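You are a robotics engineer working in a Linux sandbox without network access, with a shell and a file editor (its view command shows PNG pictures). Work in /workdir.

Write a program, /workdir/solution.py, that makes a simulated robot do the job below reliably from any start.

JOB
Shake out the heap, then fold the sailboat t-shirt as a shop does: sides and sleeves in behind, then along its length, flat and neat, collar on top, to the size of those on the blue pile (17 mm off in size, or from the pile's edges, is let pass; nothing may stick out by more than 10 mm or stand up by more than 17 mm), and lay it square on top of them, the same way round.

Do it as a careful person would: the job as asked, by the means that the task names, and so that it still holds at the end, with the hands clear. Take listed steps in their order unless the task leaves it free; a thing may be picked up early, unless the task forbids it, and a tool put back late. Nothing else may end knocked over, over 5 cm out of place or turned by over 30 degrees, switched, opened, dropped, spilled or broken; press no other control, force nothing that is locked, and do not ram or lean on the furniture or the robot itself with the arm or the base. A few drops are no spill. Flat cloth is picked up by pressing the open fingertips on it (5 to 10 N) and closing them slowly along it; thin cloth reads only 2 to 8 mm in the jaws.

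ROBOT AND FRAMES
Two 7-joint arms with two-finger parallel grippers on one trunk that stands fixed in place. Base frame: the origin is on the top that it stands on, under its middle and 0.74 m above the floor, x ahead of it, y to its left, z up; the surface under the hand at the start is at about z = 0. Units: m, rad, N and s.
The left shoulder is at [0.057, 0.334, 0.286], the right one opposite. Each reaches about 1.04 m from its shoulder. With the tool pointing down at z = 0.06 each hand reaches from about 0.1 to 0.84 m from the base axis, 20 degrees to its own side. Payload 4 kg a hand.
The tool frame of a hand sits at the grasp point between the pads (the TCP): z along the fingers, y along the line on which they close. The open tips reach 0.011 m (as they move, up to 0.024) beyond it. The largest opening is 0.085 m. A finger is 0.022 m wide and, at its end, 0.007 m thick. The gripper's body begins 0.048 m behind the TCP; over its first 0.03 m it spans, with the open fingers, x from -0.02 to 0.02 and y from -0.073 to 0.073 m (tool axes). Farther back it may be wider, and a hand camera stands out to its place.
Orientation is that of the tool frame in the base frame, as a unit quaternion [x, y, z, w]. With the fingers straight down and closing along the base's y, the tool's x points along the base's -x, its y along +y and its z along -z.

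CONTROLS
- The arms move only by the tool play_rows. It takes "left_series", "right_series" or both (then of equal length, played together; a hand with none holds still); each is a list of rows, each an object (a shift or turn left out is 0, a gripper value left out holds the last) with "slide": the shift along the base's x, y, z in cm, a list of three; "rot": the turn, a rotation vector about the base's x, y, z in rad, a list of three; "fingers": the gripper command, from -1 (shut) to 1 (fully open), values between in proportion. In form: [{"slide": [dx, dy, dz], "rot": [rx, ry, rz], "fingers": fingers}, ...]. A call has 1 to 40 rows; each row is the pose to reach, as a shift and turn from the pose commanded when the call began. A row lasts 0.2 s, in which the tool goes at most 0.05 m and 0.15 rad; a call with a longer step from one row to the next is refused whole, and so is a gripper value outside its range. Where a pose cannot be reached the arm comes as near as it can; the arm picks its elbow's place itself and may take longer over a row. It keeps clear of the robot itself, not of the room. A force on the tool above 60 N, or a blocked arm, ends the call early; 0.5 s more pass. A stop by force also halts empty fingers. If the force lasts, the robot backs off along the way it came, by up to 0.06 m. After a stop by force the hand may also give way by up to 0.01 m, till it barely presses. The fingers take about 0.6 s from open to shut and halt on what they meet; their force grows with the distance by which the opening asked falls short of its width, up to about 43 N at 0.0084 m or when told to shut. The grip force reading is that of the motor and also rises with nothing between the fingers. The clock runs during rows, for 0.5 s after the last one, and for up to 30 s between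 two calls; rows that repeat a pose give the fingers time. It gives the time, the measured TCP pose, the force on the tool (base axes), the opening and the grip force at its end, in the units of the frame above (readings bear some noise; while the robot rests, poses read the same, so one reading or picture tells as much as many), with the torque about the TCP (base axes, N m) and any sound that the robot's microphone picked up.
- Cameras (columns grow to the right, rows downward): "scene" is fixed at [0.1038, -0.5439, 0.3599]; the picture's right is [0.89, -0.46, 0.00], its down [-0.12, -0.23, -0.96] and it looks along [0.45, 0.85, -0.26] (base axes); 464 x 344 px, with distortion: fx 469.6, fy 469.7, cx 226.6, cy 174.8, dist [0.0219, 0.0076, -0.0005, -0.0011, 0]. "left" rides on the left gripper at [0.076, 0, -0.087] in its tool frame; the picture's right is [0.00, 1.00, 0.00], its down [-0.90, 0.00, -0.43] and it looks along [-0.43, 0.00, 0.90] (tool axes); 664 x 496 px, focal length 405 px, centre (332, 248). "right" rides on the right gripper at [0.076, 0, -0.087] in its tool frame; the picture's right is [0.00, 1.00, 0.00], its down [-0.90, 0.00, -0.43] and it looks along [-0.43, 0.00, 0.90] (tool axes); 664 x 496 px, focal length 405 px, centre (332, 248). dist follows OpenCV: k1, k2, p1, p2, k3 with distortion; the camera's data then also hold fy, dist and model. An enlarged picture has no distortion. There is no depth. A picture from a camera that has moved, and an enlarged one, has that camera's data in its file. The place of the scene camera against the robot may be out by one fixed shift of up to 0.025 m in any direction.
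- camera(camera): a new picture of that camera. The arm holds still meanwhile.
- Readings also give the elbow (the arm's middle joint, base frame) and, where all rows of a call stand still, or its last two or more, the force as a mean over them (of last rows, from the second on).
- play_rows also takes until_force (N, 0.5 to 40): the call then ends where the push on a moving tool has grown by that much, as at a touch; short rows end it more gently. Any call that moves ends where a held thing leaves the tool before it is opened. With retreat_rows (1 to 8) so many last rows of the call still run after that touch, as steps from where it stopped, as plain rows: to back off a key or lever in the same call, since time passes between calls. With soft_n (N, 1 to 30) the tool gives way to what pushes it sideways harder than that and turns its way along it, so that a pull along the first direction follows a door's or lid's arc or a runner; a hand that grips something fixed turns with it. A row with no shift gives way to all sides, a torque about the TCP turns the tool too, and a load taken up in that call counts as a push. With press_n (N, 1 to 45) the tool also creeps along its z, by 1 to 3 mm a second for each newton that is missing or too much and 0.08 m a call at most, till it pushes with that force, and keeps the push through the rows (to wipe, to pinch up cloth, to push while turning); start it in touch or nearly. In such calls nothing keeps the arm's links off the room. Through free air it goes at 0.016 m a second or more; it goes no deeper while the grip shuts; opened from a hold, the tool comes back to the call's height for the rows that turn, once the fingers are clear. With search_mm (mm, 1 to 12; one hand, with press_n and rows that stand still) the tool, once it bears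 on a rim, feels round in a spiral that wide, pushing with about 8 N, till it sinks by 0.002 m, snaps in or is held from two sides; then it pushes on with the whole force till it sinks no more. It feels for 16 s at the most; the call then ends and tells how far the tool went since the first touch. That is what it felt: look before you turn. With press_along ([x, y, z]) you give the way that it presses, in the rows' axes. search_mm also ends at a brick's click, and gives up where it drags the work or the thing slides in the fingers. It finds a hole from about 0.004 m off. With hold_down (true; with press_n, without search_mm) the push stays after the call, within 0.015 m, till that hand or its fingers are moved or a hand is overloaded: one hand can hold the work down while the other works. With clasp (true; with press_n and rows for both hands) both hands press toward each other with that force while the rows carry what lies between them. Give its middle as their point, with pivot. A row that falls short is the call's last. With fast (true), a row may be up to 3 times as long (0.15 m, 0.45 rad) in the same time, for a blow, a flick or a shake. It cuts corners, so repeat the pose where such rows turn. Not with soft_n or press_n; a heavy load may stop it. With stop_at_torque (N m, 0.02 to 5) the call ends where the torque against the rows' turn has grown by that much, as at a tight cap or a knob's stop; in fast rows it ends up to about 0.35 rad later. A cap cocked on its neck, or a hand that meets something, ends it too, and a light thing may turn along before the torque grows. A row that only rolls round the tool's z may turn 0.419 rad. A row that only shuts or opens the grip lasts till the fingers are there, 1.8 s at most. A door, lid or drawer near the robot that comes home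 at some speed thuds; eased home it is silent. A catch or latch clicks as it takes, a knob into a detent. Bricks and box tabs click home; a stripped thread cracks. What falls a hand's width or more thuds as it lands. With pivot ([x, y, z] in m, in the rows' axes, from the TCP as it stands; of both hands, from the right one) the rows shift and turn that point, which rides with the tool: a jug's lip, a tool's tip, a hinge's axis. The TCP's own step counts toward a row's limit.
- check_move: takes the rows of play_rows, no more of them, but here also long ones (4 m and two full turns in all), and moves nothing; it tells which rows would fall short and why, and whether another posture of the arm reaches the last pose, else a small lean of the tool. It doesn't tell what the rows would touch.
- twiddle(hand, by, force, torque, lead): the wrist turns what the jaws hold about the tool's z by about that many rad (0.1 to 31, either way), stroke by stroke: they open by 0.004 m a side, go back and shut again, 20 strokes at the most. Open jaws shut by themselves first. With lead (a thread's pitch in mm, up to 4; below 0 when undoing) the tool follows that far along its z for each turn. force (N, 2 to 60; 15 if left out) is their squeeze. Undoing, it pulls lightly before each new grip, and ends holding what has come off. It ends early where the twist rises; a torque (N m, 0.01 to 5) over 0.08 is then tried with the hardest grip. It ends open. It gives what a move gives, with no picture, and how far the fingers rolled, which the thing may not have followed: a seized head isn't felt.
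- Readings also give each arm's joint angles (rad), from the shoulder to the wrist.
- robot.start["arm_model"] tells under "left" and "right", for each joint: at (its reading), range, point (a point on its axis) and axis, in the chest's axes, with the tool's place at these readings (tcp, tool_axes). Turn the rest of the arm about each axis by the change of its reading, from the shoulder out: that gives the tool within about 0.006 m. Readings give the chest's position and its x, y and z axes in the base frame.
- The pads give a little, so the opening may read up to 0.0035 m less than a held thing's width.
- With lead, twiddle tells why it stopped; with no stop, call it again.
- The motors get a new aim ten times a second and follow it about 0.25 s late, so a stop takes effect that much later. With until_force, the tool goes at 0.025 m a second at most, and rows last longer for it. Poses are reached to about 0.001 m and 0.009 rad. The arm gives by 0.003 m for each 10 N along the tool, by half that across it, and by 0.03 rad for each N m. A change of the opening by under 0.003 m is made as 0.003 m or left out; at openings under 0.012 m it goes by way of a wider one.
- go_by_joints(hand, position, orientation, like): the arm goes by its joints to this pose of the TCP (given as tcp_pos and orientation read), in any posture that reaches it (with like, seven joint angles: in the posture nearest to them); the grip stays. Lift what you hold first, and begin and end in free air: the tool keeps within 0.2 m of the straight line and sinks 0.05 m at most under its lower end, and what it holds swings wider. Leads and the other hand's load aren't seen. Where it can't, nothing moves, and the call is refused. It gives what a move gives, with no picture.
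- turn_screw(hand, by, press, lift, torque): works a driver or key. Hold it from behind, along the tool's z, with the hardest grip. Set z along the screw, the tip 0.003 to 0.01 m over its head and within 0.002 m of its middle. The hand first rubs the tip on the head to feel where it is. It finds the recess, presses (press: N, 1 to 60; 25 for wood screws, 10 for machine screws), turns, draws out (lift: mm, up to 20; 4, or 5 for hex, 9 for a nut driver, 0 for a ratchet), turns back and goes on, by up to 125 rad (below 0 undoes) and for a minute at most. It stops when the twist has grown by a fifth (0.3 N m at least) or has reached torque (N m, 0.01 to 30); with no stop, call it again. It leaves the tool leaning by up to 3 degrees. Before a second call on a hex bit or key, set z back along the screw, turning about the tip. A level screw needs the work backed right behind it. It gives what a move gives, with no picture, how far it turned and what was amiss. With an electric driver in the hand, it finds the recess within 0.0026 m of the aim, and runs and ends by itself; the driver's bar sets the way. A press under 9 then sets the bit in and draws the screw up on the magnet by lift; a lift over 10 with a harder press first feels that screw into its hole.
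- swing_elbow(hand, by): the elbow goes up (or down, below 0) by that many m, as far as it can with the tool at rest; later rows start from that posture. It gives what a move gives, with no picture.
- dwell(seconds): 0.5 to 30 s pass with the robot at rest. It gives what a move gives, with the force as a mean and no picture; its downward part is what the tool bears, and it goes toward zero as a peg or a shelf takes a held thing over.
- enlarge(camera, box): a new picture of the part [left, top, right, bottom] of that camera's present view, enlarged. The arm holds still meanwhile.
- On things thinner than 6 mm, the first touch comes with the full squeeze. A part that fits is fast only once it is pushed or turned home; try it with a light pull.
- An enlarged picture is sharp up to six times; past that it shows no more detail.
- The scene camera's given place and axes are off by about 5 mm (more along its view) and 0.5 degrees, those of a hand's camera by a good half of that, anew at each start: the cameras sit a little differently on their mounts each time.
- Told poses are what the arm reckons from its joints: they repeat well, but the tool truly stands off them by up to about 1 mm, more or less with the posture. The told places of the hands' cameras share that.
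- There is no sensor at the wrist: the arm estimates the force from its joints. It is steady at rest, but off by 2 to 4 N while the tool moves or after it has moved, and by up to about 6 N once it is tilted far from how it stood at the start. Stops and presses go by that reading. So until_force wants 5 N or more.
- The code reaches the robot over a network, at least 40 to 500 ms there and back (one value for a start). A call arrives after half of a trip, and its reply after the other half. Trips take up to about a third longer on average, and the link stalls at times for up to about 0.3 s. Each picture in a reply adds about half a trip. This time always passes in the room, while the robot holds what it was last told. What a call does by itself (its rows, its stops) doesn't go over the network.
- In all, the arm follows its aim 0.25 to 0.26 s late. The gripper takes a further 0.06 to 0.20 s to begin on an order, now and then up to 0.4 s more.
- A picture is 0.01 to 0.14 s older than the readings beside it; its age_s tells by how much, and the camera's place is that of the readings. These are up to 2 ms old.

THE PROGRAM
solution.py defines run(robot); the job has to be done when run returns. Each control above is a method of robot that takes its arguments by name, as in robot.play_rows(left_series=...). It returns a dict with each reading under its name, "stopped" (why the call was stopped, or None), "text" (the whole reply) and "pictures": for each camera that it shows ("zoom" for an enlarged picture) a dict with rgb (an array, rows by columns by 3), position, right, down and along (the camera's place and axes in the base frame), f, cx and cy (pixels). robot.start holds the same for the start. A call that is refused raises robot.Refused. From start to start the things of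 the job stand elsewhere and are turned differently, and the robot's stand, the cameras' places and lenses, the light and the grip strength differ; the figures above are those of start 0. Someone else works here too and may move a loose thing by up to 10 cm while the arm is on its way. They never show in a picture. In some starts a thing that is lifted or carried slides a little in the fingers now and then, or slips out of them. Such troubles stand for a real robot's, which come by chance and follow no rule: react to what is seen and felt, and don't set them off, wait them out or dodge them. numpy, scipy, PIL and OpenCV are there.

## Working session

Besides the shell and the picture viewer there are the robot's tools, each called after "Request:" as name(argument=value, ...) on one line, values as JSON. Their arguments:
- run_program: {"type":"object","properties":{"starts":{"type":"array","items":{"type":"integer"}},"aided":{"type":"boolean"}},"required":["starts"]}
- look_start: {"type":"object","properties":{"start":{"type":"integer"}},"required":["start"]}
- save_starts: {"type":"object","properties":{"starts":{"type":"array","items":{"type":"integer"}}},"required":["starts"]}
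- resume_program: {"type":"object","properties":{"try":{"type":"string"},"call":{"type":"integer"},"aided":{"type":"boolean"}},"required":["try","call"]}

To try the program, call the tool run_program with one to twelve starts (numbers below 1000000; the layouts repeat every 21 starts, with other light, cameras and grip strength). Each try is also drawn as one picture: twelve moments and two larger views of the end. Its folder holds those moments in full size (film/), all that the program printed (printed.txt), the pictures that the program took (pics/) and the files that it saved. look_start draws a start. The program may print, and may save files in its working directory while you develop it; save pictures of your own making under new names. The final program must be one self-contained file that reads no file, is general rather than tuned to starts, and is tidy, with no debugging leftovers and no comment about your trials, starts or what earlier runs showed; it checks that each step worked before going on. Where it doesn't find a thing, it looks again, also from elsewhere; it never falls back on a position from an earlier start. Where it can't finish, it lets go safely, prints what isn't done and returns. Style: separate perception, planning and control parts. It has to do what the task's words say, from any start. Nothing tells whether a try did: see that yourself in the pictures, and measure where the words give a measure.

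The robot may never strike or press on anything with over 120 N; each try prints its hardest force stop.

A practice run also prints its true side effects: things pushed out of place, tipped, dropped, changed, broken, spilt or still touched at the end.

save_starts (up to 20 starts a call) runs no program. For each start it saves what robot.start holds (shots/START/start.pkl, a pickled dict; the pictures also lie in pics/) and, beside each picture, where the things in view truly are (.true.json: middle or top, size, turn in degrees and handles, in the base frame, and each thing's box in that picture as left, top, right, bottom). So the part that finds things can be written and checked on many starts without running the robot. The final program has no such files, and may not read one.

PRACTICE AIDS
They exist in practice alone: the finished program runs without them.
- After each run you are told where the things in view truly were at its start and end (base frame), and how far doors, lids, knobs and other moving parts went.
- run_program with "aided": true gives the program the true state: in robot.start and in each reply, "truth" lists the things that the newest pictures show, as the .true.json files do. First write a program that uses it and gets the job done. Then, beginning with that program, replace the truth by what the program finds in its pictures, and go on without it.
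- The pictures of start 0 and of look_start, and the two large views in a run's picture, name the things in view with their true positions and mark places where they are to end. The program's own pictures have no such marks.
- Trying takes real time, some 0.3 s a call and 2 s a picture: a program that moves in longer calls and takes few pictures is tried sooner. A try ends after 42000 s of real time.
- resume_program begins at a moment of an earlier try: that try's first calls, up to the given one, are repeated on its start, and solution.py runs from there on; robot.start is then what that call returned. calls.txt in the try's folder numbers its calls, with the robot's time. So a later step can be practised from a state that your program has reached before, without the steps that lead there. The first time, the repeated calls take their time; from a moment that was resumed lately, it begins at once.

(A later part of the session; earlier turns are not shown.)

```bash
cd /workdir; cat src/d_plan.py
```

```text
# ----------------------------------------------------------------------------
# Planning: the steps
#
# Places on the shirt are (x, y): from its middle line, and up from its hem.
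# ----------------------------------------------------------------------------

BODY_OUTLINE = np.array([[0.161, 0.0], [0.158, 0.25], [0.16, 0.37], [0.125, 0.398], [0.052, 0.437]])
SLEEVE_OUTLINE = np.array([[0.2, 0.25], [0.232, 0.32], [0.19, 0.365]])
ON_TABLE, LAID = 0.004, 0.012
LEVEL = np.zeros(2)
INSET = 0.024
SKEWS = sorted(itertools.product((0.0, 0.7, -0.7, 1.5), repeat=2), key=lambda skews: np.abs(skews).sum())
HEM_LINE, CHEST_LINE = -0.014, -0.0095  # fold lines against the pile's side, so that the chest covers the rest
SLEEVE_BELOW_COLLAR = 0.127
FALLS_SHORT = 0.058  # what the bend and the pinch take off a flap that is folded over
SHOULDER_X, SHOULDER_INSET = 0.072, 0.034
PACKET_X, PACKET_INSET = 0.066, 0.026
PACKET_LEAN, PACKET_END_LEAN = 0.3, 0.4
PACKET_HANG, PACKET_RELEASE = 0.14, 0.018  # the hands' height over the table on the way, and over the pile at the end
PACKET_BEYOND = 0.009  # what the pinch takes off the packet's length until it is let go


class Grip:
    """A pinch across the cloth's edge: where the fingers meet, and the direction that leads off the cloth."""

    def __init__(self, place, outward, lean=0.0, ground=0.0):
        self.place, self.outward = place, outward
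        self.pose = pose(place, ground + ON_TABLE, bearing(outward) + np.pi / 2, lean * outward)


class Step:
    """What the hands do from first touch to lifting off again; Space.fit decides which hand takes which path.

    A step with a shake has it at that knot of its paths, and its fingers close from both sides.
    Otherwise the inner finger stays where it is and the outer one comes to it, so the hand sweeps inwards.
    The pinch may lean sideways by side_lean, and has to catch cloth of at least that thickness.
    """

    def __init__(self, grips, paths, opening, pace, shake=None, drawback=0.0, side_lean=0.6, thickness=0.0007):
        self.grips, self.opening, self.pace, self.shake, self.drawback = grips, opening, pace, shake, drawback
        self.side_lean, self.thickness = side_lean, thickness
        self.sweep = 0.05 if shake else 0.5
        self.paths = [np.vstack([path, raised(path[-1], 0.05)]) for path in paths]
        for grip, path in zip(grips, self.paths):
            path[0, :2] += self.sweep * opening * grip.outward

    def pinch(self, grip, start):
        """The pose in which a hand that starts as given has shut, and its shift for each metre that the jaws are open."""
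        lean = abs(start[4:] @ grip.outward)
        return np.r_[grip.place, start[2:]], np.r_[self.sweep * np.cos(lean) * grip.outward, np.sin(lean) / 2, 0, 0, 0]


def ranked(space, steps, wanted=1, limit=np.inf):
    """The best ways, below a limit, to do one of the steps: cost, step, move and each hand's grip."""
    found, known = [], {}
    for step in sorted(steps, key=lambda step: step.drawback):
        bound = found[wanted - 1][0] if len(found) >= wanted else limit
        if step.drawback > bound - 1:
            break
        fits = space.but(side_lean=step.side_lean).fit(step.paths, wanted, bound - step.drawback, known)
        found += [(cost + step.drawback, step, move, {hand: step.grips[k] for hand, k in order.items()})
                  for cost, move, order in fits]
        found.sort(key=lambda option: option[0])
    return found[:wanted]


def least_cost(space, steps, limit):
    return min([limit] + [option[0] for option in ranked(space, steps, 1, limit)])


def ways_to_do(space, steps):
    """The ways to try in turn: the best ones, then those that keep more room."""
    for margin in (space.margin, space.margin + EXTRA_MARGIN):
        options = ranked(space.but(margin=margin), steps, 4)
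        yield from (option[1:] for option in options if option[0] < options[0][0] + 20)


def on_shirt(body, x, y):
    return body.at(x, y - body.length / 2)


def carry_over(grips, stations, half, final_turns=(0.0, 0.0), lift=0.08):
    """Two paths that lift two grips and take them side by side through stations (middle, z, lean) of one direction.

    The first grip ends on the left of that direction; the fingers end closing along it, but for
    final_turns. The first station is knot 8.
    """
    first_middle, first_z, first_lean = stations[0]
    direction = unit(stations[-1][0] - first_middle)
    middle, span = (grips[0].place + grips[1].place) / 2, grips[0].place - grips[1].place
    turn = wrap(bearing(left_of(direction)) - bearing(span))
    paths = []
    for side, grip, final_turn in zip((1, -1), grips, final_turns):
        heading = grip.pose[3]
        change = turn + wrap(2 * (bearing(direction) + np.pi / 2 + final_turn - heading - turn)) / 2
        knots = [grip.pose, pose(grip.place, lift, heading, grip.pose[4:] / 2)]
        for share in np.arange(1, 7) / 7:
            apart = np.linalg.norm(span) / 2 * (1 - share) + half * share
            place = middle + share * (first_middle - middle) + side * apart * along(bearing(span) + share * turn)
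            lean = share * first_lean + max(0.0, 0.5 - share) * grip.pose[4:]
            knots.append(pose(place, lift + (first_z - lift) * share ** 0.5, heading + share * change, lean))
        knots += [pose(place + side * half * left_of(direction), z, heading + change, lean) for place, z, lean in stations]
        paths.append(np.array(knots))
    return paths


def lay_down(grips, half, end, direction, drop, opening, skews=(0.0, 0.0)):
    """Hangs the shirt from two grips, shakes it, and lays it down on a slope that ends at end."""
    run = drop + 0.02
    stations = [(end - 0.62 * run * direction, drop + 0.03, LEVEL)]
    stations += [(end - share * run * direction, LAID + share * (drop - LAID), LEVEL) for share in np.linspace(1, 0, 5)]
    return Step(grips, carry_over(grips, stations, half, skews), opening, 0.045, shake=8, drawback=3 * np.abs(skews).sum())


def hem_lay(corners, print_way, site, skews=(0.0, 0.0)):
    """Takes the shirt by the corners of its hem, so that the print faces print_way, and lays it face down on a site."""
    corners = sorted(corners, key=lambda corner: -corner @ left_of(print_way))
    across = unit(corners[0] - corners[1])
    grips = [Grip(corner, rotated(left_of(across), skew)) for corner, skew in zip(corners, skews)]
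    return lay_down(grips, 0.153, on_shirt(site, 0.0, 0.026), -site.up, 0.44, 0.04, skews)


def fold_over(grip, end, end_z, direction):
    """A path that goes up and down at about 45 degrees, so that the flap does not pull at the rest."""
    share = np.linspace(0, 1, 7)
    start_z, span = grip.pose[2], end - grip.place
    z = start_z + share * (end_z - start_z) + 0.88 * np.linalg.norm(span) * np.minimum(share, 1 - share)
    leans = np.outer(np.clip(1.25 * share, 0, 1), 0.4 * direction - grip.pose[4:]) + grip.pose[4:]
    skew = wrap(bearing(grip.outward) - bearing(-direction))
    return np.column_stack([grip.place + np.outer(share, span), z, grip.pose[3] - 2 * skew * share, leans])


def side_holds(cloth, body, side, deeper):
    """Where to take a side of the shirt: at the corner of the hem, and at the sleeve."""
    out, inset = side * body.right, INSET + deeper
    hem = cloth.inside_edge(on_shirt(body, side * 0.13, 0.06), -body.up, 0.013)
    reach = min(side * body.local(cloth.inside_edge(hem - 0.03 * out, out, 0.0))[0], body.width / 2)
    sleeve = cloth.inside_edge(on_shirt(body, 0.0, body.length - SLEEVE_BELOW_COLLAR), out, inset)
    return body.at(side * (reach - inset), body.local(hem)[1]), sleeve


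def side_folds(holds, body, side, pile, sleeve_z=0.018):
    """Ways to fold one side in over the back; for want of room a grip may be askew or farther in."""
    def variants(hold, farther, skews, line, end_z):
        for (shift, drawback), skew in itertools.product(((LEVEL, 0.0), (farther, 5.0)), skews):
            grip = Grip(hold + shift, rotated(side * body.right, side * skew))
            x, y = body.local(grip.place)
            end = body.at(side * (pile.width + 2 * line) - x, y)
            yield grip, fold_over(grip, end, end_z, -side * body.right), drawback + 3 * abs(skew)

    for pair in itertools.product(variants(holds[0], 0.045 * body.up, (0.0, -0.6), HEM_LINE, LAID),
                                  variants(holds[1], -0.025 * side * body.right, (0.0, 0.6, -0.6), CHEST_LINE, sleeve_z)):
        grips, paths, drawbacks = zip(*pair)
        yield Step(grips, paths, 0.036, 0.025, drawback=sum(drawbacks))


def tucks(cloth, body, side, half):
    """Ways to bring in the part of a folded side that lies farthest beyond half the width."""
    tip = corner_of(cloth, side * body.right, 0.0)
    excess = side * body.local(tip)[0] - half
    for skew in (0.0, 0.6, -0.6):
        grip = Grip(spot_near(cloth.mask, tip, 0.02), rotated(side * body.right, skew))
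        end = grip.place - max(2 * (excess - 0.02), excess) * side * body.right
        yield Step([grip], [fold_over(grip, end, 0.018, -side * body.right)], 0.036, 0.02, drawback=3 * abs(skew))


def shoulder_holds(cloth, strip, deeper):
    """Where to take the shoulders when both sides are folded in."""
    right, left = (cloth.reaches(strip, side, [strip.length / 2 - 0.07])[0] for side in (1, -1))
    return [cloth.inside_edge(strip.at((right - left) / 2 + side * SHOULDER_X, 0.0), strip.up, SHOULDER_INSET + deeper)
            for side in (1, -1)]


def length_folds(holds, strip, pile):
    """Ways to fold the collar end over the hem, so that it is as long as the pile."""
    line = strip.length / 2 - pile.length - FALLS_SHORT / 2
    for drawback, skew in ((0.0, 0.6), (2.0, 0.3), (5.0, 0.9), (6.0, 0.0)):
        grips = [Grip(place, rotated(strip.up, -side * skew), 0.1) for place, side in zip(holds, (1, -1))]
        x, y = strip.local(np.array(holds)).T
        ends = strip.at(x - x.mean() / 2, 2 * line - y)
        paths = [fold_over(grip, end, 0.014, -strip.up) for grip, end in zip(grips, ends)]
        yield Step(grips, paths, 0.048, 0.03, drawback=drawback)


def fold_holds(cloth, packet, deeper):
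    """Where to take the folded shirt: at the fold."""
    return [cloth.inside_edge(packet.at(side * PACKET_X, 0.0), -packet.up, PACKET_INSET + deeper) for side in (1, -1)]


def stackings(holds, packet, pile, ground=0.0):
    """Ways to lift the packet by its fold and draw it onto the pile, on an arc over the pile's collar end."""
    brink = pile.at(0.0, pile.length / 2)
    ends = pile.at(*(packet.local(np.array(holds)) - [0.0, PACKET_BEYOND]).T)
    far = (brink - ends.mean(0)) @ pile.up
    share = np.linspace(0, 1, 6)
    angles = (1 - share) * np.pi / 2 + share * PACKET_RELEASE / far
    radii = (1 - share) * (PACKET_HANG - pile.height) + share * far
    for drawback, skew, side_lean, lean in ((0, 0.2, 0.15, 1), (2, 0.37, 0.15, 1), (5, 0.55, 0.15, 1), (8, 0.2, 0.4, 1),
                                            (10, 0.2, 0.15, 0.4), (12, 0.45, 0.4, 1)):
        grips = [Grip(place, rotated(-packet.up, side * skew), lean * PACKET_LEAN, ground) for place, side in zip(holds, (1, -1))]
        tilt = -lean * PACKET_END_LEAN * pile.up
        stations = [(brink + 0.05 * pile.up, PACKET_HANG, tilt / 2)]
        stations += [(brink - radius * np.cos(angle) * pile.up, pile.height + radius * np.sin(angle), tilt * (1 + part) / 2)
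                     for angle, radius, part in zip(angles, radii, share)]
        paths = carry_over(grips, stations, PACKET_X, (skew, -skew), (PACKET_HANG + ground) / 2)
        for path, end in zip(paths, ends):
            path[2:, :2] += np.outer(np.minimum(np.arange(1, len(path) - 1) / 7, 1), end - path[-1, :2])
        yield Step(grips, paths, PACKET_INSET + 0.028, 0.03, drawback=drawback, side_lean=side_lean, thickness=0.002)


# ----------------------------------------------------------------------------
# Planning: where on the table to work
# ----------------------------------------------------------------------------

def dense(polygon, spacing=0.04):
    return np.concatenate([np.linspace(a, b, int(np.linalg.norm(b - a) / spacing) + 2)[:-1]
                           for a, b in zip(polygon, np.roll(polygon, -1, 0))])


def mirrored(half):
    return np.vstack([half, (half * [-1, 1])[::-1]])


# Outlines round the flat shirt's middle, each with the clearance it wants and the cost of each metre lacking.
FLAT_SHIRT = [(dense(mirrored(BODY_OUTLINE)) - [0.0, SHIRT_LENGTH / 2], 0.025, 600),
              (mirrored(SLEEVE_OUTLINE) - [0.0, SHIRT_LENGTH / 2], 0.015, 300)]
ROOMY = 32.0  # a site that costs no more is good enough
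STACKED = 0.036  # what the folded shirt adds to the pile's height


def clearance(space, xy):
    """How far points on the table are from its edges, the walls, the pile and the robot."""
    posts = (np.linalg.norm(xy[..., None, :] - POSTS[:, :2], axis=-1) - POSTS[:, 2]).min(-1)
    return np.min([space.pile.distance(xy) - 0.011, space.table.inside(xy), space.from_walls(xy) - 0.01,
                   posts - 0.02, xy[..., 0] - 0.08], axis=0)


def clear_places(space, shapes, angle, most):
    """A few places, well apart, for the origin of shapes (points, clearance wanted, weight), each with its cost."""
    grid = np.mgrid[0.1:0.85:0.01, -0.6:0.6:0.01].reshape(2, -1).T
    grid = grid[clearance(space, grid) > 0.08]
    frame, cost = Box(LEVEL, angle, 0, 0), np.linalg.norm(grid - [0.45, 0.0], axis=1)
    for points, wanted, weight in shapes:
        cost += weight * np.clip(wanted - clearance(space, grid[:, None] + frame.at(*points.T)).min(1), 0, None)
    places = []
    for k in np.argsort(cost):
        if len(places) == most or cost[k] > cost.min() + 6:
            break
        if all(np.linalg.norm(grid[k] - place) > 0.03 for _, place in places):
            places.append((cost[k], grid[k]))
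    return places


def site_tasks(body, pile):
    """The steps to choose from for laying the shirt on a site, for each fold there, and for taking it to the pile."""
    lay = hem_lay([on_shirt(body, side * 0.153, 0.008) for side in (1, -1)], -body.up, body)
    lay.paths = [path[lay.shake:] for path in lay.paths]
    packet = Box(on_shirt(body, 0.0, 0.085), body.angle + np.pi, pile.width, pile.length)
    return [[lay], length_folds([on_shirt(body, side * SHOULDER_X, 0.39) for side in (1, -1)], body, pile),
            *(side_folds([on_shirt(body, side * x, y) for x, y in ((0.137, 0.013), (0.19, 0.315))], body, side, pile)
              for side in (1, -1)),
            stackings([packet.at(side * PACKET_X, PACKET_INSET - pile.length / 2) for side in (1, -1)], packet, pile)]


def effort(space, tasks, limit):
    """How awkward the tasks are for the arms; the count stops at limit."""
    total = 0.0
    for steps in tasks:
        if total < limit:
            total += least_cost(space.but(margin=SITE_MARGIN), steps, limit - total)
    return total


def choose_site(space, least=np.inf, degrees=10, places=4):
    """The cost and the Box of the best place to fold the shirt; no Box if none costs less than least."""
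    sites = [(cost, Box(place, angle, SHIRT_WIDTH, SHIRT_LENGTH)) for angle in np.radians(np.arange(0, 360, degrees))
             for cost, place in clear_places(space, FLAT_SHIRT, angle, places)]
    best = None
    for cost, site in sorted(sites, key=lambda item: item[0]):
        if cost + 8 > least:
            break
        cost += effort(space, site_tasks(site, space.pile), least - cost)
        if cost < least - 0.01:
            least, best = cost, site
    return least, best


def pushes(space, shift):
    """Ways to push the pile along one of its axes with one open hand, the best first: cost and move."""
    way = unit(shift)
    touch = space.pile.centre - (np.max((space.pile.corners() - space.pile.centre) @ way) + 0.008) * way
    high, low = space.pile.height + 0.045, -0.005
    places = [(touch - 0.03 * way, high), (touch - 0.03 * way, low), (touch + shift / 2, low), (touch + shift, low),
              (touch + shift - 0.02 * way, low), (touch + shift - 0.02 * way, high)]
    options = []
    for hand, lean in itertools.product(HANDS, (0.3, 0.15, 0.0, 0.5)):
        paths = np.array([[pose(place, z, bearing(way) + halves * np.pi, -lean * way) for place, z in places]
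                          for halves in range(-2, 3)])
        room = np.minimum(space.room(hand, paths[:, :2].reshape(-1, 6))[0].reshape(-1, 2).min(1),
                          space.but(pile=None).room(hand, paths[:, 2:].reshape(-1, 6))[0].reshape(-1, 4).min(1))
        path, room = paths[room.argmax()], room.max()
        if room > -0.02:
            room = min(room, space.aside(hand, path)[1] - ARM_ROOM)
        options.append((shortage(room) + 200 * max(0.0, 0.025 - room) + 8 * abs(lean - 0.3), {hand: path}))
    return sorted(options, key=lambda option: option[0])


def detours(space, heap):
    """Routes of one or two pushes that take the pile aside, past the heap, and later bring it back: cost and shifts."""
    home, steps = space.pile, np.arange(-6, 7) * 0.05
    legs = {}

    def leg_cost(start, shift):
        pile, moved, way = home.shifted(start), home.shifted(start + shift), unit(shift)
        overhang = max(0.0, -space.table.inside(moved.corners()).min())
        if (overhang > 0.05 or space.from_walls(moved.corners()).min() < 0.03 or moved.distance(heap).min() < 0.01
                or (moved.distance(POSTS[:, :2]) - POSTS[:, 2]).min() < 0.025):
            return np.inf
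        on_heap = pile.shifted(-0.05 * way).distance(heap).min() < 0
        moved.height += STACKED
        return (2 + 10 * np.linalg.norm(shift) + 100 * overhang + 4 * on_heap
                + pushes(space.but(pile=pile), shift)[0][0] + pushes(space.but(pile=moved), -shift)[0][0])

    for first, second in ((home.right, home.up), (home.up, home.right)):
        for a in steps[steps != 0]:
            cost = leg_cost(LEVEL, a * first)
            for b in steps if cost < 25 else ():
                route = [a * first, b * second] if b else [a * first]
                key = tuple(np.round(sum(route), 3))
                total = cost + (leg_cost(*route) if b else 0.0)
                if total < legs.get(key, (30,))[0]:
                    legs[key] = total, route
    return list(legs.values())


def choose_workplace(space, heap):
    """The pushes that make room by taking the pile aside (none if there is room enough), and the site for folding."""
    least, site = choose_site(space)
    route = []
    if least < ROOMY:
        return route, site
    for cost, shifts in sorted(detours(space, heap), key=lambda detour: detour[0]):
        total, box = choose_site(space.but(pile=space.pile.shifted(sum(shifts))), least - cost, 20, 3)
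        if box:
            least, site, route = cost + total, box, shifts
    return route, choose_site(space.but(pile=space.pile.shifted(sum(route))))[1] if route else site


def heap_grips(space, mask):
    """Grips on the two far ends of a heap, where the sleeves tend to lie; first the slimmer end."""
    cloth = points_of(mask)
    ends = sorted(far_ends(mask), key=lambda end: np.sum(np.linalg.norm(cloth - end, axis=1) < 0.05))
    across, lifts = left_of(unit(ends[1] - ends[0])), []
    for skews in SKEWS:
        grips = [Grip(spot_near(mask, end, 0.018), rotated(across, skew)) for end, skew in zip(ends, skews)]
        paths = [np.array([grip.pose, raised(grip.pose, 0.08)]) for grip in grips]
        lifts.append(Step(grips, paths, 0.0, 0.0, drawback=2 * np.abs(skews).sum()))
    return ranked(space, lifts)[0][1].grips


def shake_outs(space, grips, site):
    """Ways to shake the heap out and lay it down, so that its hem can then be taken to the site."""
    shapes = [(dense(mirrored(np.array([[0.18, -0.27], [0.17, -0.08], [0.22, -0.04], [0.22, 0.02]]))), 0.025, 500)]
    now = bearing(grips[0].place - grips[1].place) - np.pi / 2
    for turn in np.radians(np.arange(-150, 151, 15)):
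        way = along(now + turn)
        for cost, end in clear_places(space, shapes, now + turn, 3):
            step = lay_down(grips, 0.195, end, way, 0.30, 0.055)
            following = hem_lay([end - 0.235 * way + side * 0.15 * left_of(way) for side in (1, -1)], -way, site)
            step.drawback = cost + 0.3 * abs(turn) + least_cost(space, [following], 60)
            yield step


def shaken_area(step):
    """The outline within which the shirt lies after it has been shaken out."""
    left, right = (path[-1, :2] for path in step.paths)
    way = -left_of(unit(left - right))
    return Box((left + right) / 2 - 0.12 * way, bearing(way), 0.46, 0.36).corners()


def pats(places, height):
    """Paths that bring the fingertips down on one or two places."""
    heading = bearing(places[-1] - places[0])
    return [np.array([pose(place, height + rise, heading) for rise in (0.04, 0.0)]) for place in places]
```

```bash
cd /workdir; cat src/e_control.py
```

```text
# ----------------------------------------------------------------------------
# Control
# ----------------------------------------------------------------------------

PRESS, PAT = 8.5, 10.0
NEARLY_SHUT, FULL_JAWS = 0.018, 0.016
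ELBOW_DRIFT, ELBOW_ROOM = 0.015, 0.08


def tip_drop(opening):
    """How much higher the fingertips stand at this opening than when shut."""
    return 0.057 * (1 - np.sqrt(1 - ((opening / 2 - 0.005) / 0.057) ** 2))


def touching(grip, shift, opening):
    """The pose in which the open fingertips touch the cloth for a grip."""
    return raised(grip + opening * shift, 0.009 * np.linalg.norm(grip[4:]) - tip_drop(opening))


def first(flags):
    """The number of flags before the first that is set."""
    return int(np.argmax(np.r_[flags, True]))


class Arms:
    """Moves the two hands and takes their pictures."""

    def __init__(self, robot, space):
        self.robot, self.space = robot, space
        self.wood = {}
        self.pose = {}
        self.read(robot.start)

    def read(self, reply):
        self.reply = reply
        for hand in HANDS:
            tcp = np.array(reply[f"{hand}_tcp_pos"], float)
            axes = Rotation.from_quat(reply[f"{hand}_orientation"]).as_matrix()
            self.pose[hand] = pose_of(tcp, axes, 0.0)
            roll = reply[f"{hand}_joint angles"][6] * (-1 if hand == "left" else 1)
            self.pose[hand][3] += 2 * np.pi * np.round((roll - Postures(hand, self.pose[hand]).roll[0]) / (2 * np.pi))

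    def jaws(self, hand):
        return self.reply[f"{hand}_gripper_width"]

    def series(self, rows, openings=()):
        """Rows of poses as the robot takes them; openings has a width (or None) for each row."""
        series = {}
        for hand, path in rows.items():
            (tcp,), (axes,) = tool_frames(self.pose[hand])
            tcps, frames = tool_frames(path)
            turns = Rotation.from_matrix(frames @ axes.T).as_rotvec()
            for before, turn in zip(turns, turns[1:]):
                if np.linalg.norm(turn - before) > np.pi:
                    turn -= 2 * np.pi * unit(turn)
            series[f"{hand}_series"] = [{"slide": (100 * (p - tcp)).tolist(), "rot": r.tolist()}
                                        for p, r in zip(tcps, turns)]
            for row, width in zip(series[f"{hand}_series"], openings):
                if width is not None:
                    row["fingers"] = float(np.clip(2 * width / FULL_OPENING - 1, -1, 1))
        return series

    def play(self, rows, openings=(), **options):
        self.read(self.robot.play_rows(**self.series(rows, openings), **options))

    def out_of_reach(self, rows):
        """For each row, whether the robot as it stands would fall short of it."""
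        lists = re.findall(r"fall short: row ([\d, ]+)", self.robot.check_move(**self.series(rows))["text"])
        numbers = [int(number) for number in re.findall(r"\d+", " ".join(lists))]
        return np.isin(np.arange(len(next(iter(rows.values())))) + 1, numbers)

    def shortfalls(self, move):
        """The same for a whole move."""
        for step in (0.06, 0.1, 0.2):
            rows, places = in_steps({hand: np.vstack([self.pose[hand], path]) for hand, path in move.items()}, step, 4 * step)
            if len(places) <= 40:
                break
        return self.out_of_reach({hand: path[:40] for hand, path in rows.items()})

    def near_a_wall(self, rows):
        """For each row, whether an elbow, which the robot lets drift sideways, could by then have come near a wall."""
        near = []
        for hand, path in rows.items():
            arm = Postures(hand, np.vstack([self.pose[hand], path]))
            sideways = left_of(along(arm.azimuth)).T
            offset = (self.reply[f"{hand}_elbow"] - arm.elbow[0])[:2] @ sideways[0]
            drift = np.minimum(ELBOW_DRIFT * np.arange(len(sideways)), 0.2)[:, None]
            near += [self.space.from_walls(arm.elbow[:, :2] + (offset + sign * drift) * sideways) < ELBOW_ROOM for sign in (1, -1)]
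        return np.any(near, axis=0)[1:]

    def raise_elbows(self, tolerance):
        """Swings each elbow up that has sunk away from where the planning takes it to be."""
        for hand in HANDS:
            offset = Postures(hand, self.pose[hand]).elbow[0] - self.reply[f"{hand}_elbow"]
            if np.linalg.norm(offset) > tolerance:
                try:
                    self.read(self.robot.swing_elbow(hand=hand, by=float(max(offset[2], 0.0) + 0.02)))
                except self.robot.Refused:
                    pass

    def follow(self, move, step=0.04, openings=None, regardless=False):
        """Goes along a move from the present poses; openings has a width (or None) for each of its poses.

        Rows that stay out of reach with the elbows raised end the move, unless it is to go on regardless.
        """
        rows, places = in_steps({hand: np.vstack([self.pose[hand], path]) for hand, path in move.items()}, step, 0.14)
        widths = [None if openings is None else openings[int(np.ceil(place - 1e-9)) - 1] for place in places]
        done, halted_at = 0, None

        def part(count):
            return {hand: path[done:done + count] for hand, path in rows.items()}

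        while done < len(places):
            if self.near_a_wall(part(4)).any():
                self.raise_elbows(0.03)
            wound = np.max([np.abs(path[:, 3] - path[0, 3]) for path in part(40).values()], axis=0) > 2.5
            count = min(max(first(wound | self.near_a_wall(part(40))), 2), len(places) - done)
            free = count if halted_at == done and regardless else first(self.out_of_reach(part(count)))
            if free < count:
                if free <= 1 and halted_at == done:
                    raise Blocked("the arms cannot go on")
                count = max(free - 1, 0)
                halted_at = done + count
            if count:
                self.play(part(count), widths[done:done + count])
                self.check_arrival(part(count), 0.05 if regardless else 0.02)
            done += count
            if halted_at == done:
                self.raise_elbows(0.02)

    def check_arrival(self, rows, tolerance):
        stopped = self.reply["stopped"]
        if stopped:
            raise (Slipped if "left the tool" in stopped else Blocked)(f"a move ended early ({stopped})")
        if max(np.linalg.norm(self.pose[hand][:3] - path[-1, :3]) for hand, path in rows.items()) > tolerance:
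            raise Blocked("a move fell short")

    def travel(self, goal, opening, lowest):
        """Brings both empty hands to poses, crossing no lower than lowest."""
        for attempt, margin in enumerate((0.02, 0.03, 0.01, 0.015)):
            self.unwind()
            with contextlib.suppress(Blocked):
                self.cross(goal, opening, lowest, margin, attempt)
                if not self.wound_up():
                    return self.raise_elbows(0.05)
        raise Blocked("no free way for the arms was found")

    def cross(self, goal, opening, lowest, margin=0.015, seed=0):
        """One try at travel."""
        ends = np.array([[poses[hand] for hand in HANDS] for poses in (self.pose, goal)])
        clear = ends.copy()
        clear[..., 2] = np.maximum(clear[..., 2], lowest)
        route = self.space.way(*clear, margin, seed)
        if route is None:
            raise Blocked("no free way for the arms was found")
        route = np.array([ends[0], *route, ends[1]])
        moving = np.abs(np.diff(route, axis=0)).max((1, 2)) > 0.003
        moving[-1] |= not moving.any()
        self.follow({hand: route[1:][moving, k] for k, hand in enumerate(HANDS)}, 0.045, [opening] * moving.sum())

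    def make_ready(self, move, opening, lowest):
        """Brings the hands to the start of a move, and one that has no part in it out of the way."""
        goal = {hand: path[0] for hand, path in move.items()}
        for idle in set(HANDS) - set(move):
            here = [self.pose[idle]] if self.pose[idle][2] > 0.15 else []
            goal[idle] = self.space.aside(OTHER[idle], move[OTHER[idle]], *here)[0]
        self.travel(goal, opening, lowest)

    def wound_up(self):
        """The hands whose upper arm leans back or is turned far round, which brings the shoulder to its limits."""
        joints = {hand: self.reply[f"{hand}_joint angles"] for hand in HANDS}
        return [hand for hand in HANDS if joints[hand][1] < -0.15 or abs(joints[hand][2]) > 1.7]

    def unwind(self):
        """Takes such arms by their joints to the usual posture."""
        for hand in self.wound_up():
            with contextlib.suppress(Blocked):
                self.cross({hand: np.r_[self.pose[hand][:2], max(self.pose[hand][2], 0.22), self.pose[hand][3:]],
                            OTHER[hand]: self.space.parks(OTHER[hand])[0]}, FULL_OPENING, 0.14)
            arm = Postures(hand, pose([0.42, 0.55 * SHOULDER[hand][1]], 0.3, 0.0))
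            self.read(self.robot.go_by_joints(hand=hand, position=arm.tcp[0].tolist(), like=arm.joints(),
                                              orientation=Rotation.from_matrix(arm.axes[0]).as_quat().tolist()))

    def settle(self):
        self.read(self.robot.dwell(seconds=0.5))

    def picture(self, hand, points=None):
        """A View from a hand's camera; with points, enlarged to the part that holds them."""
        if points is None:
            return View(self.robot.camera(camera=hand)["pictures"][hand])
        camera = self.robot.start["pictures"][hand]
        (tcp,), (axes,) = tool_frames(self.pose[hand])
        rays = (points - tcp - axes @ CAMERA_PLACE) @ axes @ CAMERA_AXES.T
        pixels = camera["f"] * rays[:, :2] / rays[:, 2:] + [camera["cx"], camera["cy"]]
        size = np.array(camera["rgb"].shape[1::-1])
        half = size / 2 * min(1.0, np.max((np.ptp(pixels, axis=0) + 16) / size))
        middle = np.clip((pixels.min(0) + pixels.max(0)) / 2, half, size - half)
        box = [int(round(v)) for v in (*(middle - half), *(middle + half))]
        return View(self.robot.enlarge(camera=hand, box=box)["pictures"]["zoom"])

    def look(self, points, height=0.5, pair=False, lowest=0.08):
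        """Views of the points from above: one, or two from places apart."""
        goal, hands = self.space.viewpoints(points, self.pose, height, pair)
        self.travel(goal, FULL_OPENING, lowest)
        self.settle()
        return [self.picture(hand, points).balance(self.wood[hand]) for hand in hands]

    def look_twice(self, points, height, lowest):
        """Two views of the points by one camera, a step apart, to tell heights from."""
        goal, (hand,) = self.space.viewpoints(points, self.pose, height, False)
        self.travel(goal, FULL_OPENING, lowest)
        self.settle()
        earlier = self.picture(hand, points)
        self.travel({**goal, hand: self.space.step_aside(goal, hand)}, FULL_OPENING, lowest)
        self.settle()
        return [view.balance(self.wood[hand]) for view in (earlier, self.picture(hand, points))]

    def pinch(self, grips, opening, thickness):
        """Presses the open fingertips on the cloth and closes them slowly along it; tells whether all hold enough.

        A grip is the pose to end at, and the hand's shift from it for each metre that the jaws are open.
        """
        widths = np.r_[[opening] * 4, np.linspace(opening, NEARLY_SHUT, int((opening - NEARLY_SHUT) / 0.009) + 2)]
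        touch = {hand: touching(*grip, opening) for hand, grip in grips.items()}
        self.follow({hand: np.array([raised(p, 0.015), p]) for hand, p in touch.items()}, 0.045, regardless=True)
        self.play({hand: self.pose[hand] + np.outer(widths - opening, shift) for hand, (_, shift) in grips.items()},
                  widths, press_n=PRESS, press_along=[0, 0, -1])
        # Shut under the press, the fingers would stall on the table before they grip hard.
        self.play({hand: np.tile(raised(self.pose[hand] - NEARLY_SHUT * shift * [1, 1, 0.5, 0, 0, 0], 0.002), (2, 1))
                   for hand, (_, shift) in grips.items()}, [0.0])
        return all(thickness < self.jaws(hand) < FULL_JAWS for hand in grips)

    def carry(self, move, pace, shake=None):
        """Takes the pinched cloth along a move, shaking it at that knot; tells whether it got to the end.

        Cloth that slips from one hand is taken back by the other or, once past the middle, on to the end.
        """
        def go(knots):
            self.follow({hand: path[knots] for hand, path in move.items()}, pace, regardless=True)

        count = len(next(iter(move.values())))
        try:
            if shake:
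                go(slice(1, shake + 1))
                self.shake(left_of(unit(self.pose["left"][:2] - self.pose["right"][:2])))
            go(slice((shake or 0) + 1, None))
            return True
        except Slipped:
            here = int(np.argmin(sum(np.linalg.norm(path[:, :3] - self.pose[hand][:3], axis=1) for hand, path in move.items())))
            onward = here >= count // 2
            with contextlib.suppress(Slipped):
                go(slice(min(here + 1, count - 1), None) if onward else slice(max(here - 1, 0), None, -1))
            return onward

    def shake(self, direction):
        swing = np.outer([1, 1, -1, -1, 1, 1, -1, -1, 0, 0], np.r_[0.04 * direction, 0, 0, 0, 0])
        rows = {hand: self.pose[hand] + swing for hand in HANDS}
        self.play(rows, fast=True)
        self.check_arrival(rows, 0.05)

    def pat(self, move):
        """Presses with the fingertips at the end of a move, and goes back to its start."""
        self.follow({hand: path[1:] for hand, path in move.items()})
        self.play({hand: np.tile(self.pose[hand], (3, 1)) for hand in move}, press_n=PAT, press_along=[0, 0, -1])
        self.follow({hand: path[:1] for hand, path in move.items()})

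    def release(self, hands, opening=0.03):
        """Opens the fingers, the lower one staying where it is, and draws the hands back along their fingers."""
        rows = {}
        for hand in hands:
            here = self.pose[hand]
            axes = tool_frames(here)[1][0]
            upper = axes[:, 1] * np.clip(axes[2, 1] / 0.3, -1, 1) * (opening - self.jaws(hand)) / 2
            shifts = [upper / 2, upper, upper - 0.012 * axes[:, 2], upper - 0.03 * axes[:, 2] + 0.004 * UP,
                      upper - 0.03 * axes[:, 2] + 0.025 * UP]
            rows[hand] = here + np.pad(shifts, ((0, 0), (0, 3)))
        self.play(rows, [opening])

    def let_go(self):
        """Sets down whatever the hands hold, and lifts them clear."""
        def to_heights(hands, lowest, highest):
            rises = {hand: np.clip(self.pose[hand][2], lowest, highest) - self.pose[hand][2] for hand in hands}
            if any(rises.values()):
                with contextlib.suppress(Failure, self.robot.Refused):
                    self.follow({hand: raised(self.pose[hand][None], rise) for hand, rise in rises.items()})

        holding = [hand for hand in HANDS if self.jaws(hand) < FULL_JAWS]
        to_heights(holding, -np.inf, 0.09)
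        if holding:
            self.play({hand: np.tile(self.pose[hand], (2, 1)) for hand in holding}, [0.04])
        to_heights(HANDS, 0.18, np.inf)
```

```bash
cd /workdir; cat src/f_job.py; cat dev/exp11.py dev/variants.py; cat solution.py
```

```text
# ----------------------------------------------------------------------------
# The job
# ----------------------------------------------------------------------------

SIDE_OUT, SIDE_IN = 0.012, 0.035  # how far a folded side may lie outside and inside the pile's width
FOLD_TRIES = 2
FLAT_SHIRT_AREA = np.array([[0.19, -0.025], [0.275, 0.28], [0.2, 0.39], [0.06, 0.47]])


def square_round(points, margin):
    """The corners of a rectangle that holds the points with a margin."""
    centre, sides, degrees = cv2.minAreaRect(points.astype(np.float32))
    return Box(centre, np.radians(degrees), sides[1], sides[0]).corners(margin)


def sight_points(outline, z=0.0):
    return np.pad(dense(outline, 0.12), ((0, 0), (0, 1)), constant_values=z)


class Job:
    def __init__(self, robot):
        self.space = Space()
        self.arms = Arms(robot, self.space)
        self.table = self.site = self.cloth = self.home = None
        self.way_back = []
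        self.lowest = 0.14

    def survey(self):
        """Finds the table, and returns views of all of it."""
        arms = self.arms
        sides = dict(zip(HANDS, (1, -1)))
        near = {hand: pose([0.40, 0.17 * side], 0.43, 0.0) for hand, side in sides.items()}
        far = {hand: pose([0.46, 0.17 * side], 0.44, -side * (np.pi - 0.15), [-0.2, 0.0]) for hand, side in sides.items()}
        views = []
        for station in (near, far):
            arms.travel(station, FULL_OPENING, 0.2)
            views += [arms.picture(hand) for hand in HANDS]
        arms.wood = arms.wood or {hand: view.wood_colour() for hand, view in zip(HANDS, views)}
        if any(colour is None for colour in arms.wood.values()):
            raise Failure("the table was not found")
        for hand, view in zip(HANDS * 2, views):
            view.balance(arms.wood[hand])
        self.table = self.space.table = self.table or Table(views)
        return views

    def find_pile(self, views=()):
        """Measures the pile from above: where the views show it, else where it was, else wherever it is found."""
        for attempt in range(4):
            top = max((pile_top(view, 0.03)[0] for view in views), key=area_of, default=None)
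            if top is None:
                outline = self.space.pile.corners(0.04)
            elif area_of(top) > 0.008:
                outline = square_round(outline_of(top), 0.045 + 0.02 * attempt)
            else:
                views = self.survey()
                continue
            views = self.arms.look_twice(sight_points(outline, 0.03), 0.38 + 0.03 * attempt, self.lowest)
            pile = fit_pile(views)
            if pile is not None:
                self.space.pile = pile
                return
        raise Failure("the pile was not found")

    def whereabouts(self, cloths):
        """An outline round the shirt as it was seen; the whole table is searched if it was not."""
        if not any(cloth.found for cloth in cloths):
            cloths = [Cloth(view, self.table, self.space.pile) for view in self.survey()]
        cloth = max(cloths, key=lambda cloth: (cloth.found and cloth.whole, cloth.area))
        if not cloth.found:
            raise Failure("the shirt was not found")
        return square_round(cloth.outline, 0.03 if cloth.whole else 0.07)

    def see(self, outline, height=0.48, z=0.004, pair=False):
        """Looks at the shirt where it should lie, and again wherever that does not show all of it."""
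        for _ in range(3):
            views = self.arms.look(sight_points(outline), height, pair, self.lowest)
            cloths = [Cloth(view, self.table, self.space.pile, z) for view in views]
            if all(cloth.whole for cloth in cloths):
                break
            outline = self.whereabouts(cloths)
        if not cloths[0].found:
            raise Failure("the shirt was not found")
        self.cloth = cloths[0]
        return cloths

    def approach(self, steps):
        """Brings the open hands above the grips of the best of the steps; gives it, its move, grips and pinch.

        A way on which the arms fall short in mid-air is taken only if there is no other.
        """
        def hover(step, move, grips):
            pinch = {hand: step.pinch(grip, move[hand][0]) for hand, grip in grips.items()}
            self.arms.make_ready({hand: np.vstack([raised(touching(*grip, step.opening), 0.045), move[hand]])
                                  for hand, grip in pinch.items()}, step.opening, self.lowest)
            return step, move, grips, pinch

        makeshifts = []
        for way in ways_to_do(self.space, list(steps)):
            with contextlib.suppress(Blocked):
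                ready = hover(*way)
                short = self.arms.shortfalls(way[1])
                if not short.any():
                    return ready
                if not short[0] and not short[-2]:
                    makeshifts.append((short.mean(), way))
        if not makeshifts:
            raise Blocked("the arms cannot make the move")
        return hover(*min(makeshifts, key=lambda makeshift: makeshift[0])[1])

    def has_moved(self, grips):
        """Whether the hands, above their grips, see the cloth elsewhere than it was."""
        changes = np.array([self.cloth.changes(self.arms.picture(hand).balance(self.arms.wood[hand]), grip.place)
                            for hand, grip in grips.items()])
        return changes[:, 0].max() > 0.5 or changes[:, 1].min() > 0.7

    def perform(self, steps):
        """Pinches the cloth, follows the paths of the best of the steps and lets go; gives that step if it was done."""
        step, move, grips, pinch = self.approach(steps)
        if self.has_moved(grips):
            return None
        holding = {hand: path[:-1] for hand, path in move.items()}
        try:
            done = self.arms.pinch(pinch, step.opening, step.thickness) and self.arms.carry(holding, step.pace, step.shake)
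        except Blocked as trouble:
            self.back_off(trouble)
            return None
        self.arms.release(move, 0.028 if done and not step.shake else 0.04)
        return step if done else None

    def back_off(self, trouble):
        """Lets go after a move was blocked, and keeps more room from then on."""
        print(f"Backing off: {trouble}.")
        self.arms.let_go()
        self.space.margin = min(self.space.margin + 0.01, 0.04)

    def insist(self, steps, outline, height, z):
        """Performs one of the steps that a function plans; where that fails, looks and plans again with a deeper grip."""
        for deeper in (0.0, 0.005, 0.01):
            if self.perform(steps(deeper)):
                return
            self.see(outline, height, z)
        raise Failure("the cloth could not be picked up")

    def shake_out(self, outline):
        """Takes the heap by its far ends, shakes it and lays it down; gives the outline within which it then lies."""
        self.lowest = 0.14
        grips = heap_grips(self.space, footprint(self.see(outline, 0.42, pair=True)))
        step = self.perform(shake_outs(self.space, grips, self.site))
        return shaken_area(step) if step else square_round(self.cloth.outline, 0.05)

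    def spread(self, outline):
        """Shakes the shirt out until it lies flat on its front, and gives its body."""
        outline = self.shake_out(outline)
        for _ in range(5):
            cloth, = self.see(outline)
            hem = find_hem(cloth)
            if hem is None:
                outline = self.shake_out(square_round(cloth.outline, 0.03))
                continue
            self.lowest = 0.08
            corners, up = hem
            body = fit_body(cloth, bearing(up))
            in_place = np.abs(body.corners() - self.site.corners()).max() < 0.06
            if in_place and not cloth.face_up and lies_flat(cloth, body):
                return body
            if self.perform(hem_lay(corners, up if cloth.face_up else -up, self.site, skews) for skews in SKEWS):
                outline = on_shirt(self.site, *mirrored(FLAT_SHIRT_AREA).T)
        raise Failure("the shirt would not lie flat")

    def fold_side(self, body, side, sleeve_z, area, height):
        """Folds one side and its sleeve in over the back, and brings in whatever then still sticks out."""
        pile, flat_area = self.space.pile, on_shirt(body, *mirrored(FLAT_SHIRT_AREA).T)
        self.insist(lambda deeper: side_folds(side_holds(self.cloth, body, side, deeper), body, side, pile, sleeve_z),
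                    flat_area, 0.48, 0.004)
        for tucks_left in (2, 1, 0):
            self.see(area, height, 0.008)
            if self.cloth.reaches(body, side, np.linspace(-0.19, 0.15, 18)).min() < pile.width / 2 - SIDE_IN:
                break
            if np.max(side * body.local(self.cloth.outline)[:, 0]) < pile.width / 2 + SIDE_OUT:
                return
            if tucks_left:
                self.perform(tucks(self.cloth, body, side, pile.width / 2 + CHEST_LINE))
        raise Failure("a side is not folded in")

    def fold_sides(self, body):
        """Folds both sides in, and gives the strip that is left."""
        self.fold_side(body, -1, 0.016, on_shirt(body, *mirrored(FLAT_SHIRT_AREA).T), 0.48)
        self.fold_side(body, 1, 0.022, Box(body.centre, body.angle, 0.26, 0.48).corners(), 0.4)
        return fit_box(self.cloth.mask, body.angle)

    def fold_length(self, strip):
        """Folds the collar end over the hem, and gives the packet."""
        self.insist(lambda deeper: length_folds(shoulder_holds(self.cloth, strip, deeper), strip, self.space.pile),
                    strip.corners(0.04), 0.4, 0.008)
        self.find_pile()
        self.see(Box(strip.at(0.0, -0.15), strip.angle, 0.27, 0.32).corners(), 0.34, 0.016)
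        packet = fit_box(self.cloth.mask, strip.angle + np.pi)
        pile = self.space.pile
        if not self.cloth.face_up or max(abs(packet.length - pile.length), abs(packet.width - pile.width)) > 0.024:
            raise Failure("the shirt is not folded to the size of the pile")
        return packet

    def inspect(self):
        pile = self.space.pile
        return Stack(self.arms.look_twice(sight_points(pile.corners(0.04), pile.height), 0.36, self.lowest), self.table, pile)

    def stack(self, packet):
        """Lays the packet on the pile, collar on top, and pats down what stands up."""
        def steps(angle, deeper, ground=0.0):
            box = fit_box(self.cloth.mask, angle)
            return stackings(fold_holds(self.cloth, box, deeper), box, pile, ground)

        pile = self.space.pile
        self.lowest = pile.height + 0.08
        self.insist(lambda deeper: steps(packet.angle, deeper), packet.corners(0.045), 0.34, 0.016)
        stack = self.inspect()
        for deeper in (0.0, 0.005):
            if stack.lies_off() and stack.cloth.face_up:
                self.cloth = stack.cloth
                self.perform(steps(pile.angle, deeper, pile.height))
                stack = self.inspect()
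        bumps = stack.bumps(0.008)
        if bumps:
            move = self.space.fit(pats(bumps, stack.top + 0.005))[0][1]
            self.arms.make_ready(move, 0.02, self.lowest)
            self.arms.pat(move)
            stack = self.inspect()
        self.space.pile = Box(pile.centre, pile.angle, pile.width, pile.length, pile.height + STACKED)
        if stack.faults():
            raise Failure("the shirt is on the pile, but " + " and ".join(stack.faults()))

    def push_pile(self, goal):
        """Pushes the pile towards a place, along the one of its axes that leads nearest to it."""
        pile = self.space.pile
        shift = max((axis * (axis @ (goal - pile.centre)) for axis in (self.home.right, self.home.up)), key=np.linalg.norm)
        for _, move in pushes(self.space, shift)[:5]:
            with contextlib.suppress(Blocked):
                self.arms.make_ready(move, FULL_OPENING, max(self.lowest, pile.height + 0.05))
                if not self.arms.shortfalls(move).any():
                    break
        else:
            raise Blocked("the arms cannot push the pile")
        try:
            self.arms.follow({hand: path[1:] for hand, path in move.items()}, 0.02, regardless=True)
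        except Blocked as trouble:
            self.back_off(trouble)
        self.space.pile = pile.shifted(shift)

    def make_room(self, heap):
        """Chooses where to fold; where the pile leaves too little room, it is pushed aside for the time being."""
        self.home = self.space.pile
        route, self.site = choose_workplace(self.space, heap)
        for shift in route:
            self.way_back.insert(0, self.space.pile.centre)
            self.push_pile(self.space.pile.centre + shift)
            self.find_pile()
        if route:
            self.site = choose_site(self.space)[1]

    def find_stack(self):
        """Measures where the pile is from the shirt that lies on it."""
        pile = self.space.pile
        view, = self.arms.look(sight_points(pile.corners(0.05), pile.height), 0.4, False, self.lowest)
        cloth = Cloth(view, self.table, self.home, self.home.height + 0.017)
        if not cloth.whole:
            raise Failure("the shirt was not seen on the pile")
        box = fit_box(cloth.mask, pile.angle)
        self.space.pile = Box(box.centre, box.angle, pile.width, pile.length, pile.height)

    def put_pile_back(self):
        """Pushes the pile back the way it came, if it was pushed aside."""
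        for goal in self.way_back + self.way_back[-1:] * 2:
            if np.linalg.norm(goal - self.space.pile.centre) > 0.025:
                self.push_pile(goal)
                if self.space.pile.height > self.home.height + STACKED / 2:
                    self.find_stack()
                else:
                    self.find_pile()
        if self.way_back and np.linalg.norm(self.home.centre - self.space.pile.centre) > 0.04:
            raise Failure("the pile is not back in its place")

    def fold(self, outline):
        """Shakes the shirt out and folds it, anew if a fold goes wrong; gives the packet."""
        for tries_left in range(FOLD_TRIES - 1, -1, -1):
            body = self.spread(outline)
            try:
                return self.fold_length(self.fold_sides(body))
            except Failure as trouble:
                if not tries_left:
                    raise
                print(f"Starting again: {trouble}.")
                self.arms.let_go()
                outline = body.corners(0.06)

    def fold_and_stack(self):
        views = self.survey()
        self.find_pile(views)
        cloths = [Cloth(view, self.table, self.space.pile) for view in views]
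        outline = self.whereabouts(cloths)
        heap = footprint(cloths)
        self.make_room(outline_of(heap) if heap.any() else dense(outline))
        self.stack(self.fold(outline))


def run(robot):
    job, undone = Job(robot), []
    for part in (job.fold_and_stack, job.put_pile_back):
        try:
            part()
        except (Failure, robot.Refused) as trouble:
            job.arms.let_go()
            undone.append(str(trouble))
    print(f"Not done: {'; '.join(undone)}." if undone else "The shirt lies folded on the pile.")
from xp import *
import sol
V={}
def pile_truth(job,label):
    if not job.r.start.get('truth'): return
    o=job.r.truth or []; print('PT',label,sorted({(t['name'][:4],*t['centre'],t.get('yaw',0),t.get('top_z',0)) for t in o}))
class X(Job):
    def see(s,*a,**k):
        o=Job.see(s,*a,**k); state(s.r,'see'); c=o[0]; print('SEEN',s.r.n,c.whole,round(c.area,4),c.face_up); return o
    def find_pile(s,*a):
        Job.find_pile(s,*a); p=s.space.pile; pile_truth(s,'pile')
        print('PILE',s.r.n,p.centre,round(p.angle,3),*np.round([p.width,p.length,p.height],4))
    def approach(s,steps):
        o=Job.approach(s,steps); st,move,grips,_=o
        print('PLAN',s.r.n,round(st.drawback,1),{h:(p[0],p[-2],round(np.abs(p[:,4:]).max(),2)) for h,p in move.items()}); return o
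    def has_moved(s,grips):
        o=Job.has_moved(s,grips)
        if o: print('MOVED')
        return o
    def perform(s,steps):
        o=Job.perform(s,steps); print('DID',bool(o),s.r.n,time.strftime('%X')); return o
    def spread(s,o):
        print('SITE',s.site.centre,s.site.angle); b=Job.spread(s,o); print('BODY',s.site.local(b.centre),wrap(b.angle-s.site.angle),b.width,b.length); s.body=b; return b
    def fold_sides(s,b):
        o=Job.fold_sides(s,b); print('STRIP',b.local(o.centre),wrap(o.angle-b.angle),o.width,o.length,[s.cloth.reaches(b,q,np.linspace(-0.19,0.15,7)) for q in(1,-1)]); return o
    def fold_length(s,st):
        try: return Job.fold_length(s,st)
        finally:
            o=fit_box(s.cloth.mask,st.angle+np.pi); print('PACKET',st.local(o.centre),wrap(o.angle-st.angle-np.pi),o.width,o.length)
    def make_room(s,heap):
        t=time.time(); Job.make_room(s,heap); print('ROOM',len(s.way_back),s.home.local(s.space.pile.centre),'heap',len(heap),round(time.time()-t))
    def push_pile(s,goal):
        print('PUSH',s.r.n,s.home.local(s.space.pile.centre),s.home.local(goal)); Job.push_pile(s,goal)
    def find_stack(s):
        Job.find_stack(s); print('FOUND',s.r.n,s.home.local(s.space.pile.centre),round(wrap(s.space.pile.angle-s.home.angle),3)); pile_truth(s,'stack')
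    def inspect(s):
        o=Job.inspect(s); state(s.r,'inspect'); print('STACK',s.r.n,o.overhang,round(o.top,3),round(o.rise.max(),3),o.faults()); s.r.camera(camera='scene'); return o
def run(robot,mock=None):
    if mock is None: sys.stdout=open('log.txt','w',buffering=1)
    n=mock if mock is not None else int(os.getcwd().split('start')[-1])
    import variants; v=variants.V.get(n,{}); print('V',n,v,time.strftime('%X'))
    r=logger.Logged(robot); r._shirt=[t for t in robot.start['truth'] if 'sail' in t['name']][0] if robot.start.get('truth') else {}
    for k,x in v.items():
        if k.isupper(): assert hasattr(sol,k); setattr(sol,k,x)
    X.r=r; X.v=v; sol.Job=X
    flat=sol.lies_flat
    def lies(c,b):
        o=flat(c,b); print('FLAT',o,round(b.width,3),round(b.length,3),np.array([c.edge(b.at(x,0.0),b.up)-b.length/2 for x in(-0.11,0.11)]),[c.reaches(b,q,(0.0,0.06,0.12)) for q in(1,-1)]); return o
    sol.lies_flat=lies
    tk=sol.tucks
    def tucks(c,b,side,half): print('TUCK',side,b.local(corner_of(c,side*b.right,0))); return tk(c,b,side,half)
    sol.tucks=tucks
    hold=Arms.pinch
    grip=lambda a,hs:' '.join(f"{a.jaws(h)*1000:.1f}/{a.reply[h+'_gripper_force']:.0f}" for h in hs)
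    def pinch(a,g,*o): ok=hold(a,g,*o); print('JAWS',grip(a,g)); return ok
    Arms.pinch=pinch
    rel=Arms.release
    def release(a,*x): print('HELD',grip(a,HANDS)); rel(a,*x)
    Arms.release=release
    if hasattr(variants,'patch'): variants.patch(sol,X,v)
    sol.run(r); print('done',time.strftime('%X'))
import numpy as np
A,B,C=({'PACKET_INSET':x} for x in(0.024,0.028,0.032))
V={315:A,316:B,318:dict(B,off=(0.022,0)),319:C,320:B,321:B,322:dict(A,off=(0,0.024)),323:B,324:C,328:dict(B,off=(-0.01,-0.02)),334:B,335:B}
def patch(sol,X,v):
    if 'off' in v:
        keep,stack=sol.stackings,X.stack
        def st(job,packet):
            sol.stackings=lambda h,p,pile,ground=0.0:keep(h,p,pile if ground else pile.shifted(pile.at(*v['off'])-pile.centre),ground)
            stack(job,packet)
        X.stack=st
import sys,traceback; sys.path[:0]=['/workdir/dev']
import exp11
def run(robot):
    try: exp11.run(robot)
    except Exception: print(traceback.format_exc(),flush=True)
```

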